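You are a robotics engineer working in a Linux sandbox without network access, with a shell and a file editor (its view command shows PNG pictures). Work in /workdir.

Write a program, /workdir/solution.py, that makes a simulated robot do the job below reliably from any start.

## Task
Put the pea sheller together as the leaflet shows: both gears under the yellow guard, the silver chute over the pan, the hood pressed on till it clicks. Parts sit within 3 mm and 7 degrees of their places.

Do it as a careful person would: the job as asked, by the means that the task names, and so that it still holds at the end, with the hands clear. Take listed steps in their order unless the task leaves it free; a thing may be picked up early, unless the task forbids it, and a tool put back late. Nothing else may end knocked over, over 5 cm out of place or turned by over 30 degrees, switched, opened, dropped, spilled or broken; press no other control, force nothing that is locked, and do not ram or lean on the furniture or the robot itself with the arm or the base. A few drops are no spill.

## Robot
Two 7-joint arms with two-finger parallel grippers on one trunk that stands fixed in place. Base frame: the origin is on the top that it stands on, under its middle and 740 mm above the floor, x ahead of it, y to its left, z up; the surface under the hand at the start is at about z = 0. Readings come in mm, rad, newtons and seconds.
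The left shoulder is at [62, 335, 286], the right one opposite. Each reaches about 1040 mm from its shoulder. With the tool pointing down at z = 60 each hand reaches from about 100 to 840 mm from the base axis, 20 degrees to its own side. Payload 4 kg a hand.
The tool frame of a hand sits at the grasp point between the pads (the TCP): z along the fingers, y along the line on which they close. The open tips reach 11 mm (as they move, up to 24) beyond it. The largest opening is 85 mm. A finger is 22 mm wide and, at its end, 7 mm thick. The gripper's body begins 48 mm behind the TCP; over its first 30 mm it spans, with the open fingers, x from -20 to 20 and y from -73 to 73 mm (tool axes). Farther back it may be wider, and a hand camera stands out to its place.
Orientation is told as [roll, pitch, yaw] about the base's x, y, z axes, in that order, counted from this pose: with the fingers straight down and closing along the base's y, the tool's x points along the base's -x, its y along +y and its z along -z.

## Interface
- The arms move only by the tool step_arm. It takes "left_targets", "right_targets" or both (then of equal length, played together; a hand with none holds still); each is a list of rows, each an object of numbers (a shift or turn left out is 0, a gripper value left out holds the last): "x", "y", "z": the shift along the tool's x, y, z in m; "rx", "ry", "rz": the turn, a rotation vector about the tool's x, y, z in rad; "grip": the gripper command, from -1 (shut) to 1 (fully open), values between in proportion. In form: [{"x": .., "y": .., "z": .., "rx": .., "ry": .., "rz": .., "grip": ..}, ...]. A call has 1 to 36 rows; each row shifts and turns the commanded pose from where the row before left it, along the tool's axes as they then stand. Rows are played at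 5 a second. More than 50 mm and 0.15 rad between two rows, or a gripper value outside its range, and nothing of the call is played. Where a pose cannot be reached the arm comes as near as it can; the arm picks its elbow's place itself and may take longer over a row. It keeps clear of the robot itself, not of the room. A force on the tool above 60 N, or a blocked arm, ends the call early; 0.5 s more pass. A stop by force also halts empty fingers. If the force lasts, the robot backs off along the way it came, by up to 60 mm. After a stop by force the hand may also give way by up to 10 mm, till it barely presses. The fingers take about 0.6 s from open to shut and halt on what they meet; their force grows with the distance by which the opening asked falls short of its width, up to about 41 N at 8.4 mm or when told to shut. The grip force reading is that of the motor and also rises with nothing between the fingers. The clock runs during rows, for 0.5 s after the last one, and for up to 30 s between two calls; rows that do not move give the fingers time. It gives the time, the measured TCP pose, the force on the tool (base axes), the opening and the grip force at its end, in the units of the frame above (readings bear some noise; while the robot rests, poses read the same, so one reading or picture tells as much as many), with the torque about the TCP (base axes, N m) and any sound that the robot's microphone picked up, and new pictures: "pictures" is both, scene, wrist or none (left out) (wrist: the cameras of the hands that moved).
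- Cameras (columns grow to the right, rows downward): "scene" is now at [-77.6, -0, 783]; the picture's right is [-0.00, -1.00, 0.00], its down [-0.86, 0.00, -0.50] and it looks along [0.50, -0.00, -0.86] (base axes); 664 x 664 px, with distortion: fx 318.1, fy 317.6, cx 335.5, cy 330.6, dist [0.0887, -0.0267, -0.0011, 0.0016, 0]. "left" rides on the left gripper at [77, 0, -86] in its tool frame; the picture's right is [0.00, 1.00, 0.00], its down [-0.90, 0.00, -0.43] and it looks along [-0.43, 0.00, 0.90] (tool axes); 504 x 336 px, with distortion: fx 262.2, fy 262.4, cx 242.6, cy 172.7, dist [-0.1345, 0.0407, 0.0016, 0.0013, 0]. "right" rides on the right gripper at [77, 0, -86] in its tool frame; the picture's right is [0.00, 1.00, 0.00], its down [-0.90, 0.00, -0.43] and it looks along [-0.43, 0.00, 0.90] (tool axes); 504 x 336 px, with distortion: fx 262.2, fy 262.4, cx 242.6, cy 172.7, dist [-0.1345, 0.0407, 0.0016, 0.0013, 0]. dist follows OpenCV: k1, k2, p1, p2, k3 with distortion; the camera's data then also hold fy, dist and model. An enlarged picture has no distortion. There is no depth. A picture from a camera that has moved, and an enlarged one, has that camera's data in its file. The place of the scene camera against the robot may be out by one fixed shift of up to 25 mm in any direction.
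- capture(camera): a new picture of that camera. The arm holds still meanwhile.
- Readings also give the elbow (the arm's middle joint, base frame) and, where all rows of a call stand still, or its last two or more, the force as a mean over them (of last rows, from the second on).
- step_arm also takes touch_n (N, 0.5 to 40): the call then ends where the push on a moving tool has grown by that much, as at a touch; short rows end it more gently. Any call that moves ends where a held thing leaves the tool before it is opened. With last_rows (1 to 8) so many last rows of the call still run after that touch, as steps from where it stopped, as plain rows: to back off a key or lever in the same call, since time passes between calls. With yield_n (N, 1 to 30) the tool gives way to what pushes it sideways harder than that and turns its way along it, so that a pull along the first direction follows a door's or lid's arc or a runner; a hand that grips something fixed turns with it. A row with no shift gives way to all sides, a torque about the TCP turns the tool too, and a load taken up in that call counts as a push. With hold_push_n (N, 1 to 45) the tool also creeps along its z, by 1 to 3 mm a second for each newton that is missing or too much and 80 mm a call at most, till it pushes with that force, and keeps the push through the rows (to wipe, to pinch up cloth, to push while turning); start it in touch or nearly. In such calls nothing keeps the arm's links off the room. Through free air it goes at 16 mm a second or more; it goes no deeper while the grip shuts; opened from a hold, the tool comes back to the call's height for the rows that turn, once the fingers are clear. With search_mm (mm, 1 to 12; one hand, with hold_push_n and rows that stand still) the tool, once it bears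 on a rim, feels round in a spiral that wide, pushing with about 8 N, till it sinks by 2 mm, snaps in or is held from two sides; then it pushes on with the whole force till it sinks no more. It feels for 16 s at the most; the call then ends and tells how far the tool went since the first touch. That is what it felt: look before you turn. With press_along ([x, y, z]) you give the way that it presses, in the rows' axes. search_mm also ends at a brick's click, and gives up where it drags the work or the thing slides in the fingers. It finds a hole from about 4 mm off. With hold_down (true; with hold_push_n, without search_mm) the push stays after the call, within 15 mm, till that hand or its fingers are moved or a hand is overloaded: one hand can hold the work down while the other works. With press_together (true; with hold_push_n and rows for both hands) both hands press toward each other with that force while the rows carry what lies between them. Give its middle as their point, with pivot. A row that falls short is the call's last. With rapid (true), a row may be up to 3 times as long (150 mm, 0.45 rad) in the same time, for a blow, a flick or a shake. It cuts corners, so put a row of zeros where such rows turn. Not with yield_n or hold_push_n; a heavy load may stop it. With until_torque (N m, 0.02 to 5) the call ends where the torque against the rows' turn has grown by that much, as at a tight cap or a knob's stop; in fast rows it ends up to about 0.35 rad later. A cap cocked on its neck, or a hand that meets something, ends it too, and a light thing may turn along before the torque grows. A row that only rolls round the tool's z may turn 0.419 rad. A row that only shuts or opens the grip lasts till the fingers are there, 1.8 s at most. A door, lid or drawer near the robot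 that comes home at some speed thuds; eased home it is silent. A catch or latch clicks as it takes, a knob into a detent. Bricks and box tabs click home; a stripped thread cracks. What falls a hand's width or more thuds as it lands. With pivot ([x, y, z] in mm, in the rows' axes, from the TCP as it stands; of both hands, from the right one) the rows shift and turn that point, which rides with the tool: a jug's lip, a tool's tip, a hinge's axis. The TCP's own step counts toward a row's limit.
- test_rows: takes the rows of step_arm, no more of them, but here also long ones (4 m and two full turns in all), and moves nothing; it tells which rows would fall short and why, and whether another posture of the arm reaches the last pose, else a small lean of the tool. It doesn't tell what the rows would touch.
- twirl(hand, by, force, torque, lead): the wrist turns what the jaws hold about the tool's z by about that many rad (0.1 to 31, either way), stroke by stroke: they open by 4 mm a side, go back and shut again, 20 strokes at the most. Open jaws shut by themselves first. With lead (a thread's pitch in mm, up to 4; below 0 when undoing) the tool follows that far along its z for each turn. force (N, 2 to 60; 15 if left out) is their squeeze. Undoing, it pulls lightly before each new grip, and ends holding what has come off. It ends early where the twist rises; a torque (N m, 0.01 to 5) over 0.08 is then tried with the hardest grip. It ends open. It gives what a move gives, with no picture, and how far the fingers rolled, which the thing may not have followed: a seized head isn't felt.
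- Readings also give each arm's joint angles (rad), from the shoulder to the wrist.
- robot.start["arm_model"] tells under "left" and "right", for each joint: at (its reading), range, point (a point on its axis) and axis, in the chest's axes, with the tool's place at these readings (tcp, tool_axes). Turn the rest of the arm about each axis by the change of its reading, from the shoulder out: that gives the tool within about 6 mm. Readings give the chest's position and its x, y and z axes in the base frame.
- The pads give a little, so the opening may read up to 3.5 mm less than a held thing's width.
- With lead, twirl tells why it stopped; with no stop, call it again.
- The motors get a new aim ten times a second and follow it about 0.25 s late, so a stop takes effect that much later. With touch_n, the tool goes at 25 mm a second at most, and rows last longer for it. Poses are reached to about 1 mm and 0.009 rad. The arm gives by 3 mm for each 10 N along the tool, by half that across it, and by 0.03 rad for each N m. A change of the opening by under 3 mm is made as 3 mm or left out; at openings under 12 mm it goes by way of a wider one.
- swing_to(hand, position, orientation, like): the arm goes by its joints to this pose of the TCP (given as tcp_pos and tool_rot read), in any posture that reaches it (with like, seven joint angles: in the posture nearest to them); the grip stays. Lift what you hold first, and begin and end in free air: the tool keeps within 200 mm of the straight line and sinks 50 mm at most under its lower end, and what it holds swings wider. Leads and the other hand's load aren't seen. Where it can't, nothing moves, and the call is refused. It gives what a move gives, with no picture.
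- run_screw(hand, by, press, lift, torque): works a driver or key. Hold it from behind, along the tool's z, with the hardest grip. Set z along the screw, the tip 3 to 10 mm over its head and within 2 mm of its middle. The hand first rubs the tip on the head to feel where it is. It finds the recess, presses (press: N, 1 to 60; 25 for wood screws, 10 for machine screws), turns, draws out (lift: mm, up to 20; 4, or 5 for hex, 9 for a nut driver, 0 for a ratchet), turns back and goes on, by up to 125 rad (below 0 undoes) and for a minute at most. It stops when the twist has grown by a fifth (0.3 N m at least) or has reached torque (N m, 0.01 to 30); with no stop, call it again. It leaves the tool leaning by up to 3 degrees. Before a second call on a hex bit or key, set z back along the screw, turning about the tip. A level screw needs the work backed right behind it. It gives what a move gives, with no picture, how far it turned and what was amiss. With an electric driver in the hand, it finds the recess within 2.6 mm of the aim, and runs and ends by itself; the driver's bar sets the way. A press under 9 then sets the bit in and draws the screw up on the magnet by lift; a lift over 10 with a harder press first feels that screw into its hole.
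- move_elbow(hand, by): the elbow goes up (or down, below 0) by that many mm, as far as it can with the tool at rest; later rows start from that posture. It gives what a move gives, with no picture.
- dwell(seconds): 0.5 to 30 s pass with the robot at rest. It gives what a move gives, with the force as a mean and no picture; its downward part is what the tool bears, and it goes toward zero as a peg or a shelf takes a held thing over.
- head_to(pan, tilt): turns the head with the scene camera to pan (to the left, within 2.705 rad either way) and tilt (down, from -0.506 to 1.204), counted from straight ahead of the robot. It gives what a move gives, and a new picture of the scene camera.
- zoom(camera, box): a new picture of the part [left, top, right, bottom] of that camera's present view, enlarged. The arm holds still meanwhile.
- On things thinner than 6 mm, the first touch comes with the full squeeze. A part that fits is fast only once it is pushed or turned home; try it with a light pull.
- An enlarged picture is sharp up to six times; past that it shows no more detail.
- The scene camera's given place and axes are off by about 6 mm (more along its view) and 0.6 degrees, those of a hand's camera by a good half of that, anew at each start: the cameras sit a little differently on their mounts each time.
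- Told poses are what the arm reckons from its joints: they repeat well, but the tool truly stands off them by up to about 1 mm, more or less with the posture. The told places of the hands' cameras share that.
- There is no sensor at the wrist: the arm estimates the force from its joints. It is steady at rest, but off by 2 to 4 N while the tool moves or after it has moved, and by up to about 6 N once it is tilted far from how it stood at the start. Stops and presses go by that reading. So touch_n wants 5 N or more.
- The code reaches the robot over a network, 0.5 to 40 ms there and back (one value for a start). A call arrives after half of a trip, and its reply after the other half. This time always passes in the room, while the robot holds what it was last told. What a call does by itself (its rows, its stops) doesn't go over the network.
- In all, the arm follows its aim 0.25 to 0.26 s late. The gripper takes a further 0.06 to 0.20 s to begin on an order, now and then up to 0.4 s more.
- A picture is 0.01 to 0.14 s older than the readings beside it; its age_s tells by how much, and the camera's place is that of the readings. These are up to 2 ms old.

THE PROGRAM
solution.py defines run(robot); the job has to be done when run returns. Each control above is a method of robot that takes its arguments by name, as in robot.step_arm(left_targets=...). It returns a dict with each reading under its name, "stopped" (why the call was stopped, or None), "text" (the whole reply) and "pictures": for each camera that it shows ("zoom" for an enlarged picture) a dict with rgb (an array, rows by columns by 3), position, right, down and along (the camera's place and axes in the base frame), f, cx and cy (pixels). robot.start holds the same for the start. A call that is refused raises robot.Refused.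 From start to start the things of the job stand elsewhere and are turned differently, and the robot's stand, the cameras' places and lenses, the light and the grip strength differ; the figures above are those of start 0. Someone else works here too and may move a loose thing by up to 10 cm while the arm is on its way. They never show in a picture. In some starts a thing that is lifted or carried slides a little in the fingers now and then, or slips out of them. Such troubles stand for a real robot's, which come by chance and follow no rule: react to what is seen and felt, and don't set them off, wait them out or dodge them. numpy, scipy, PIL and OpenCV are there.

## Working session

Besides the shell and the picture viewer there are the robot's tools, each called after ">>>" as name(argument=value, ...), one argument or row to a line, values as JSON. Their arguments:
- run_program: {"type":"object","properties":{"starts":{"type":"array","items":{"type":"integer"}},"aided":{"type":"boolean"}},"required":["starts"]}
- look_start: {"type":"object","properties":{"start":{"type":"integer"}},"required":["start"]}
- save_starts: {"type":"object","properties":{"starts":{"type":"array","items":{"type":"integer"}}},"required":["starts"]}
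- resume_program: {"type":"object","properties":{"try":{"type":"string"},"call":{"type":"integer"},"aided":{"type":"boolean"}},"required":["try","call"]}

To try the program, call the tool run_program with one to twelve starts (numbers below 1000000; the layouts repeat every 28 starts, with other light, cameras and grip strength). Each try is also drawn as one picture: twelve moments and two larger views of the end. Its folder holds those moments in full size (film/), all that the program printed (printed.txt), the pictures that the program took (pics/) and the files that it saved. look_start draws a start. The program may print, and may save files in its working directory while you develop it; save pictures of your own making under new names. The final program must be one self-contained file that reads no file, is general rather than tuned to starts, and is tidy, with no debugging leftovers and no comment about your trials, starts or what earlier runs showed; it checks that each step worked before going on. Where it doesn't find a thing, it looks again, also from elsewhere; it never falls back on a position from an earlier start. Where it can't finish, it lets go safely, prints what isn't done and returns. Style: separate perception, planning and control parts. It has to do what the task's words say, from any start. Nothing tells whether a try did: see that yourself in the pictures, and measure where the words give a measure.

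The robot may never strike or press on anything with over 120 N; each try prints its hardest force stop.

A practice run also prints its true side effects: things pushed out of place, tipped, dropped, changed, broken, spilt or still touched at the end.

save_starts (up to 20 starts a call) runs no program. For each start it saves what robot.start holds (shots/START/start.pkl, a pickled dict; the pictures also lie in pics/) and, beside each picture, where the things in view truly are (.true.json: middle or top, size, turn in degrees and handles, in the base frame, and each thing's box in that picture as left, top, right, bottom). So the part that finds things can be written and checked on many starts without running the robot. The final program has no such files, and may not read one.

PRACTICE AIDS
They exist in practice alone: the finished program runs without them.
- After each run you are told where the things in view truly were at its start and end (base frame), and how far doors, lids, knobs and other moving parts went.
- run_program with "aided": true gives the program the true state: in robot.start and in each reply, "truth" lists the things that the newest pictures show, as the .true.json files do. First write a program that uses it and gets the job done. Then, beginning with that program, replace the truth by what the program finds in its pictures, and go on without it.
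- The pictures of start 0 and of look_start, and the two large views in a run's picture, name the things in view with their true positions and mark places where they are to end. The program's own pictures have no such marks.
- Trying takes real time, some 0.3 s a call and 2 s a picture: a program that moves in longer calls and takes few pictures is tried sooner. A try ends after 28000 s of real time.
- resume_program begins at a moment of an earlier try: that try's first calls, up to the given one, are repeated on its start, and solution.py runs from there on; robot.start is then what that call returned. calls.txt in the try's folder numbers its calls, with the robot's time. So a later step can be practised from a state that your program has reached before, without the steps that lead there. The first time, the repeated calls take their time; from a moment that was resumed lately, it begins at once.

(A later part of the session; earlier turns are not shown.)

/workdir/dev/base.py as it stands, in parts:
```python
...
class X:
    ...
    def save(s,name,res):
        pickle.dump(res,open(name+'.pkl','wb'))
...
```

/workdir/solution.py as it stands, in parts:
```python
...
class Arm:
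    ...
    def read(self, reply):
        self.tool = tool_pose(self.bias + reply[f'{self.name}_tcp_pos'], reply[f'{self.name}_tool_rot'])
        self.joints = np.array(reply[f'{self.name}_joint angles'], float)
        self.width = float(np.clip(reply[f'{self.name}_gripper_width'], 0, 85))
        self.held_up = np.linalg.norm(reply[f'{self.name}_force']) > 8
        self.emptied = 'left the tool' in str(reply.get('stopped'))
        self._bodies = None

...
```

View /workdir/runs/053_start347/film.png

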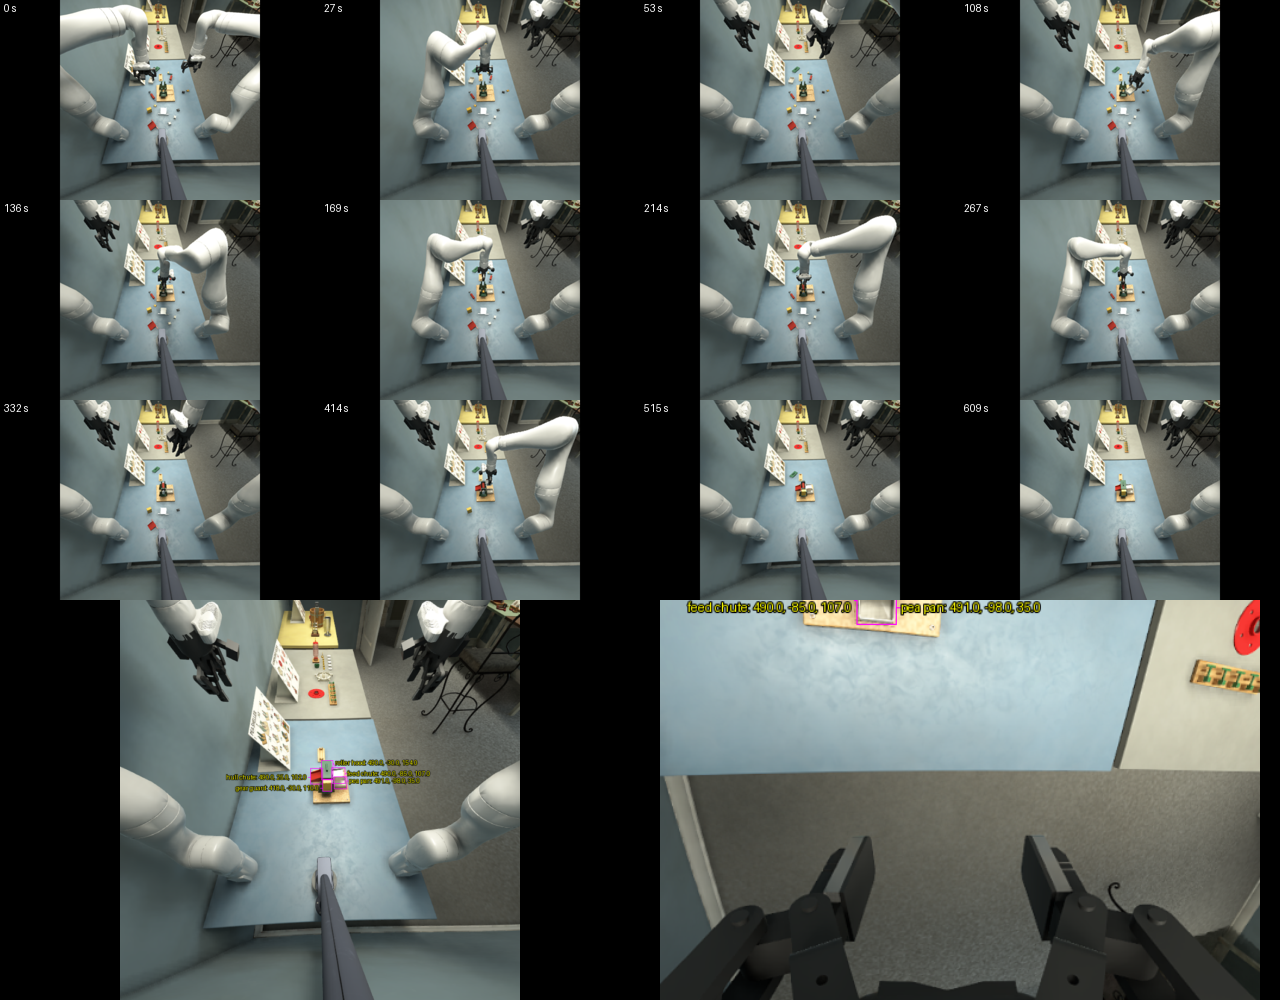

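```bash
cd /workdir; python - <<'E'
from PIL import Image, ImageDraw
sel={340:(308,315,328,347),341:(275,297,317,342),342:(312,336,344,363),345:(221,261,283,306),346:(247,268,291,352),348:(312,320,327,343),349:(251,259,279,303),350:(245,250,387,410)}
W,H=390,235
M=Image.new('RGB',(4*W,len(sel)*H))
for i,(s,ns) in enumerate(sel.items()):
    for j,n in enumerate(ns):
        im=Image.open(f'runs/053_start{s}/pics/{n:03d}_zoom.png').convert('RGB').point(lambda v:255*(v/255)**.7); im.thumbnail((W,H))
        ImageDraw.Draw(im).text((3,3),f'{s} {n}',fill='magenta'); M.paste(im,(j*W,i*H))
M.save('/tmp/m.png')
import glob
fs=[f for f in sorted(glob.glob('runs/053_start350/pics/*_zoom.png'),key=lambda f:int(f.split('/')[-1].split('_')[0])) if 255<int(f.split('/')[-1].split('_')[0])<460]
print(len(fs)); W,H=260,174
M=Image.new('RGB',(6*W,((len(fs)+5)//6)*H))
for k,f in enumerate(fs):
    im=Image.open(f).convert('RGB').point(lambda v:255*(v/255)**.7); im.thumbnail((W,H)); ImageDraw.Draw(im).text((3,3),f.split('/')[-1][:3],fill='magenta'); M.paste(im,(k%6*W,k//6*H))
M.save('/tmp/m350.png')
E
```

```text
45
```

View /tmp/m.png

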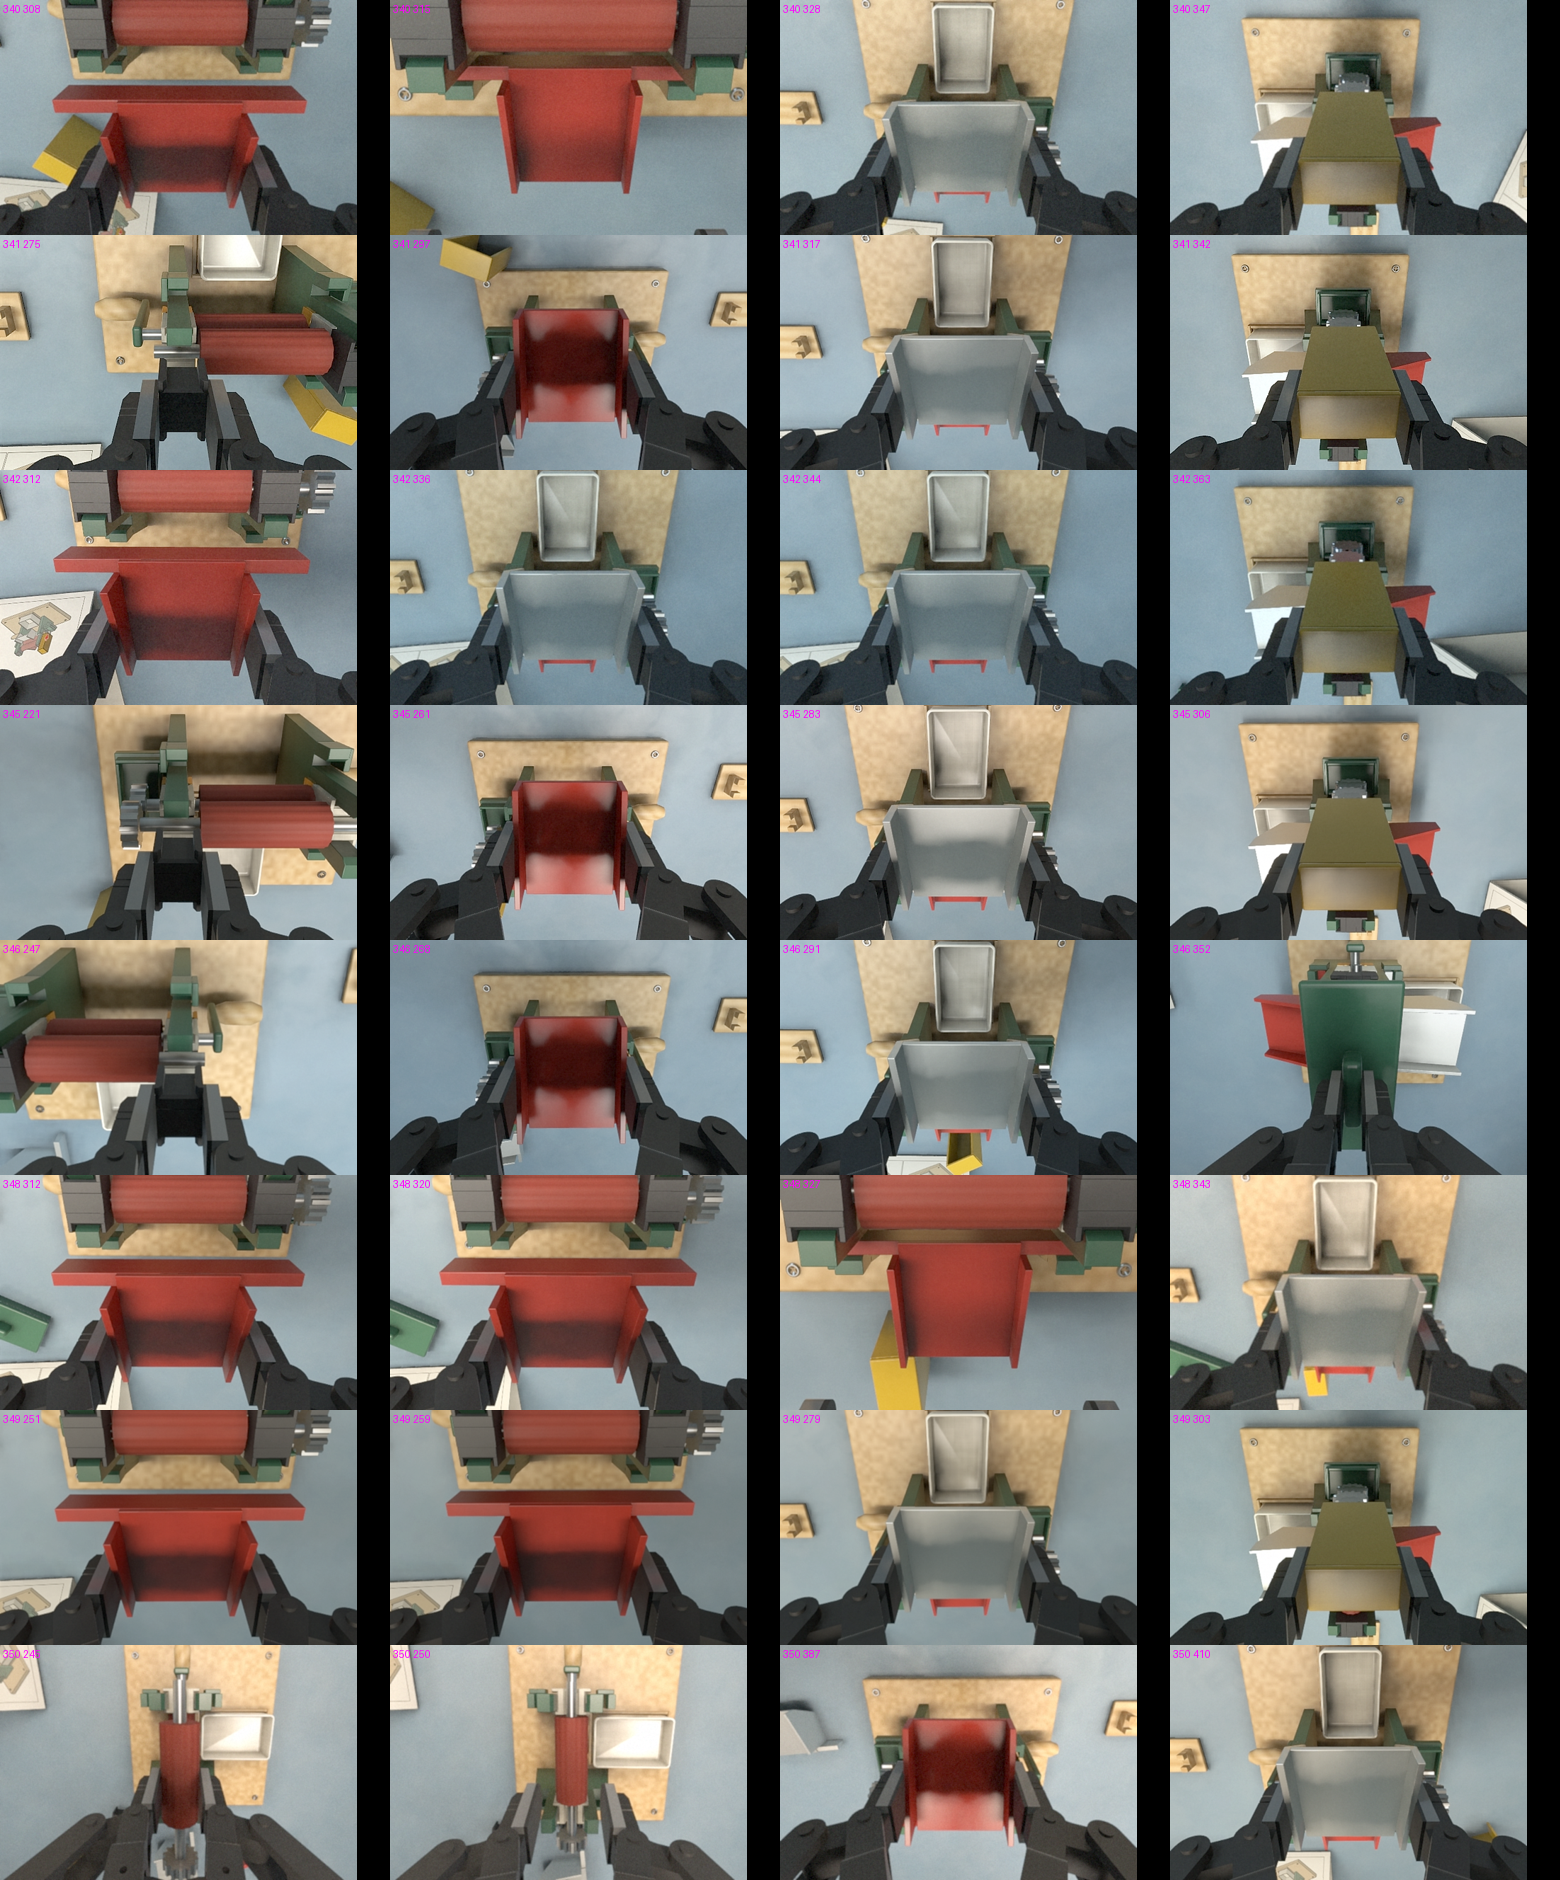

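View /tmp/m350.png

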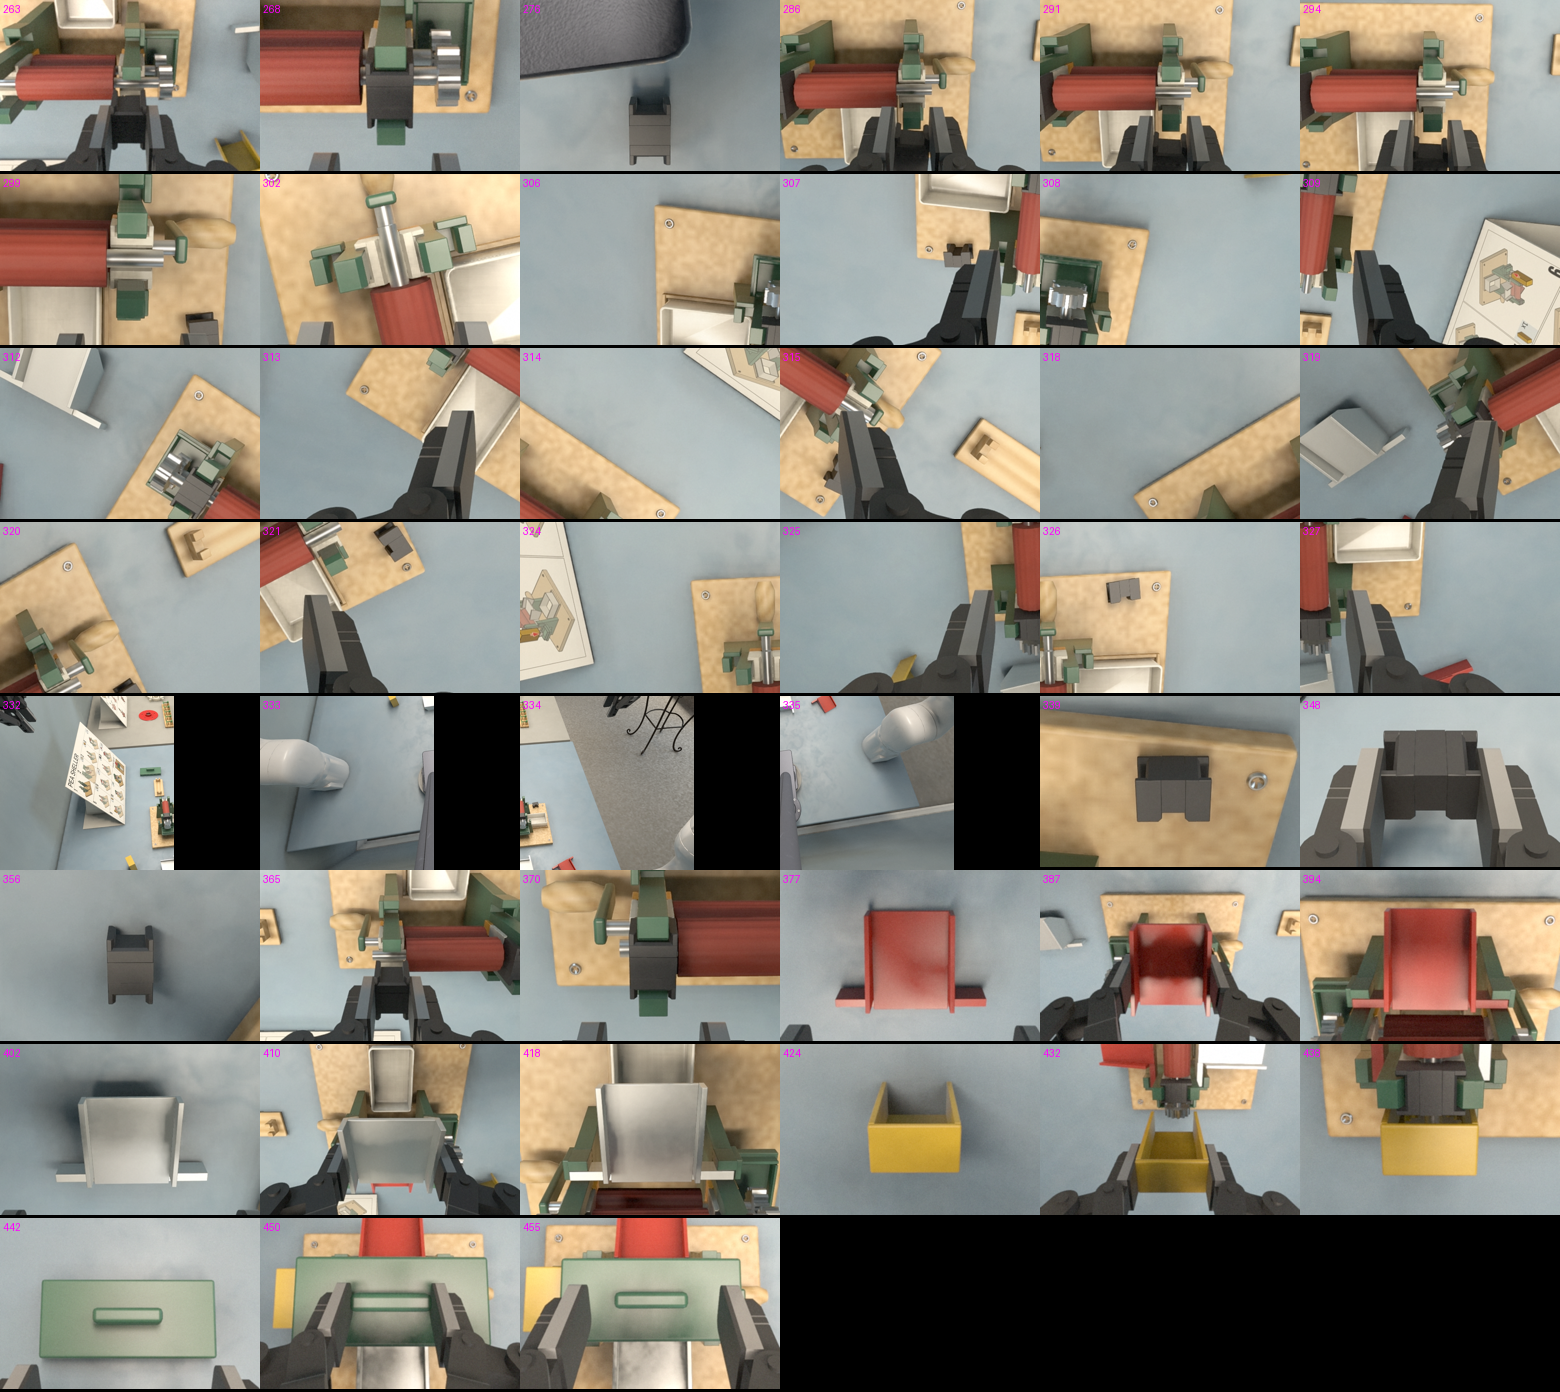

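```bash
cd /workdir; cmp solution.py runs/053_start351/solution.py && echo same; grep -c "_Spy\|pickle\|RESUME" solution.py; python -c "import ast;ast.parse(open('solution.py').read());print('ok')"; head -5 solution.py
```

```text
same
0
ok
"""Put the pea sheller together as its leaflet shows.

The file has six parts: geometry, the kit's drawings, perception, planning, control, and the job that joins them.
Lengths are in mm, angles in rad, and poses are 4 x 4 matrices.
"""
```

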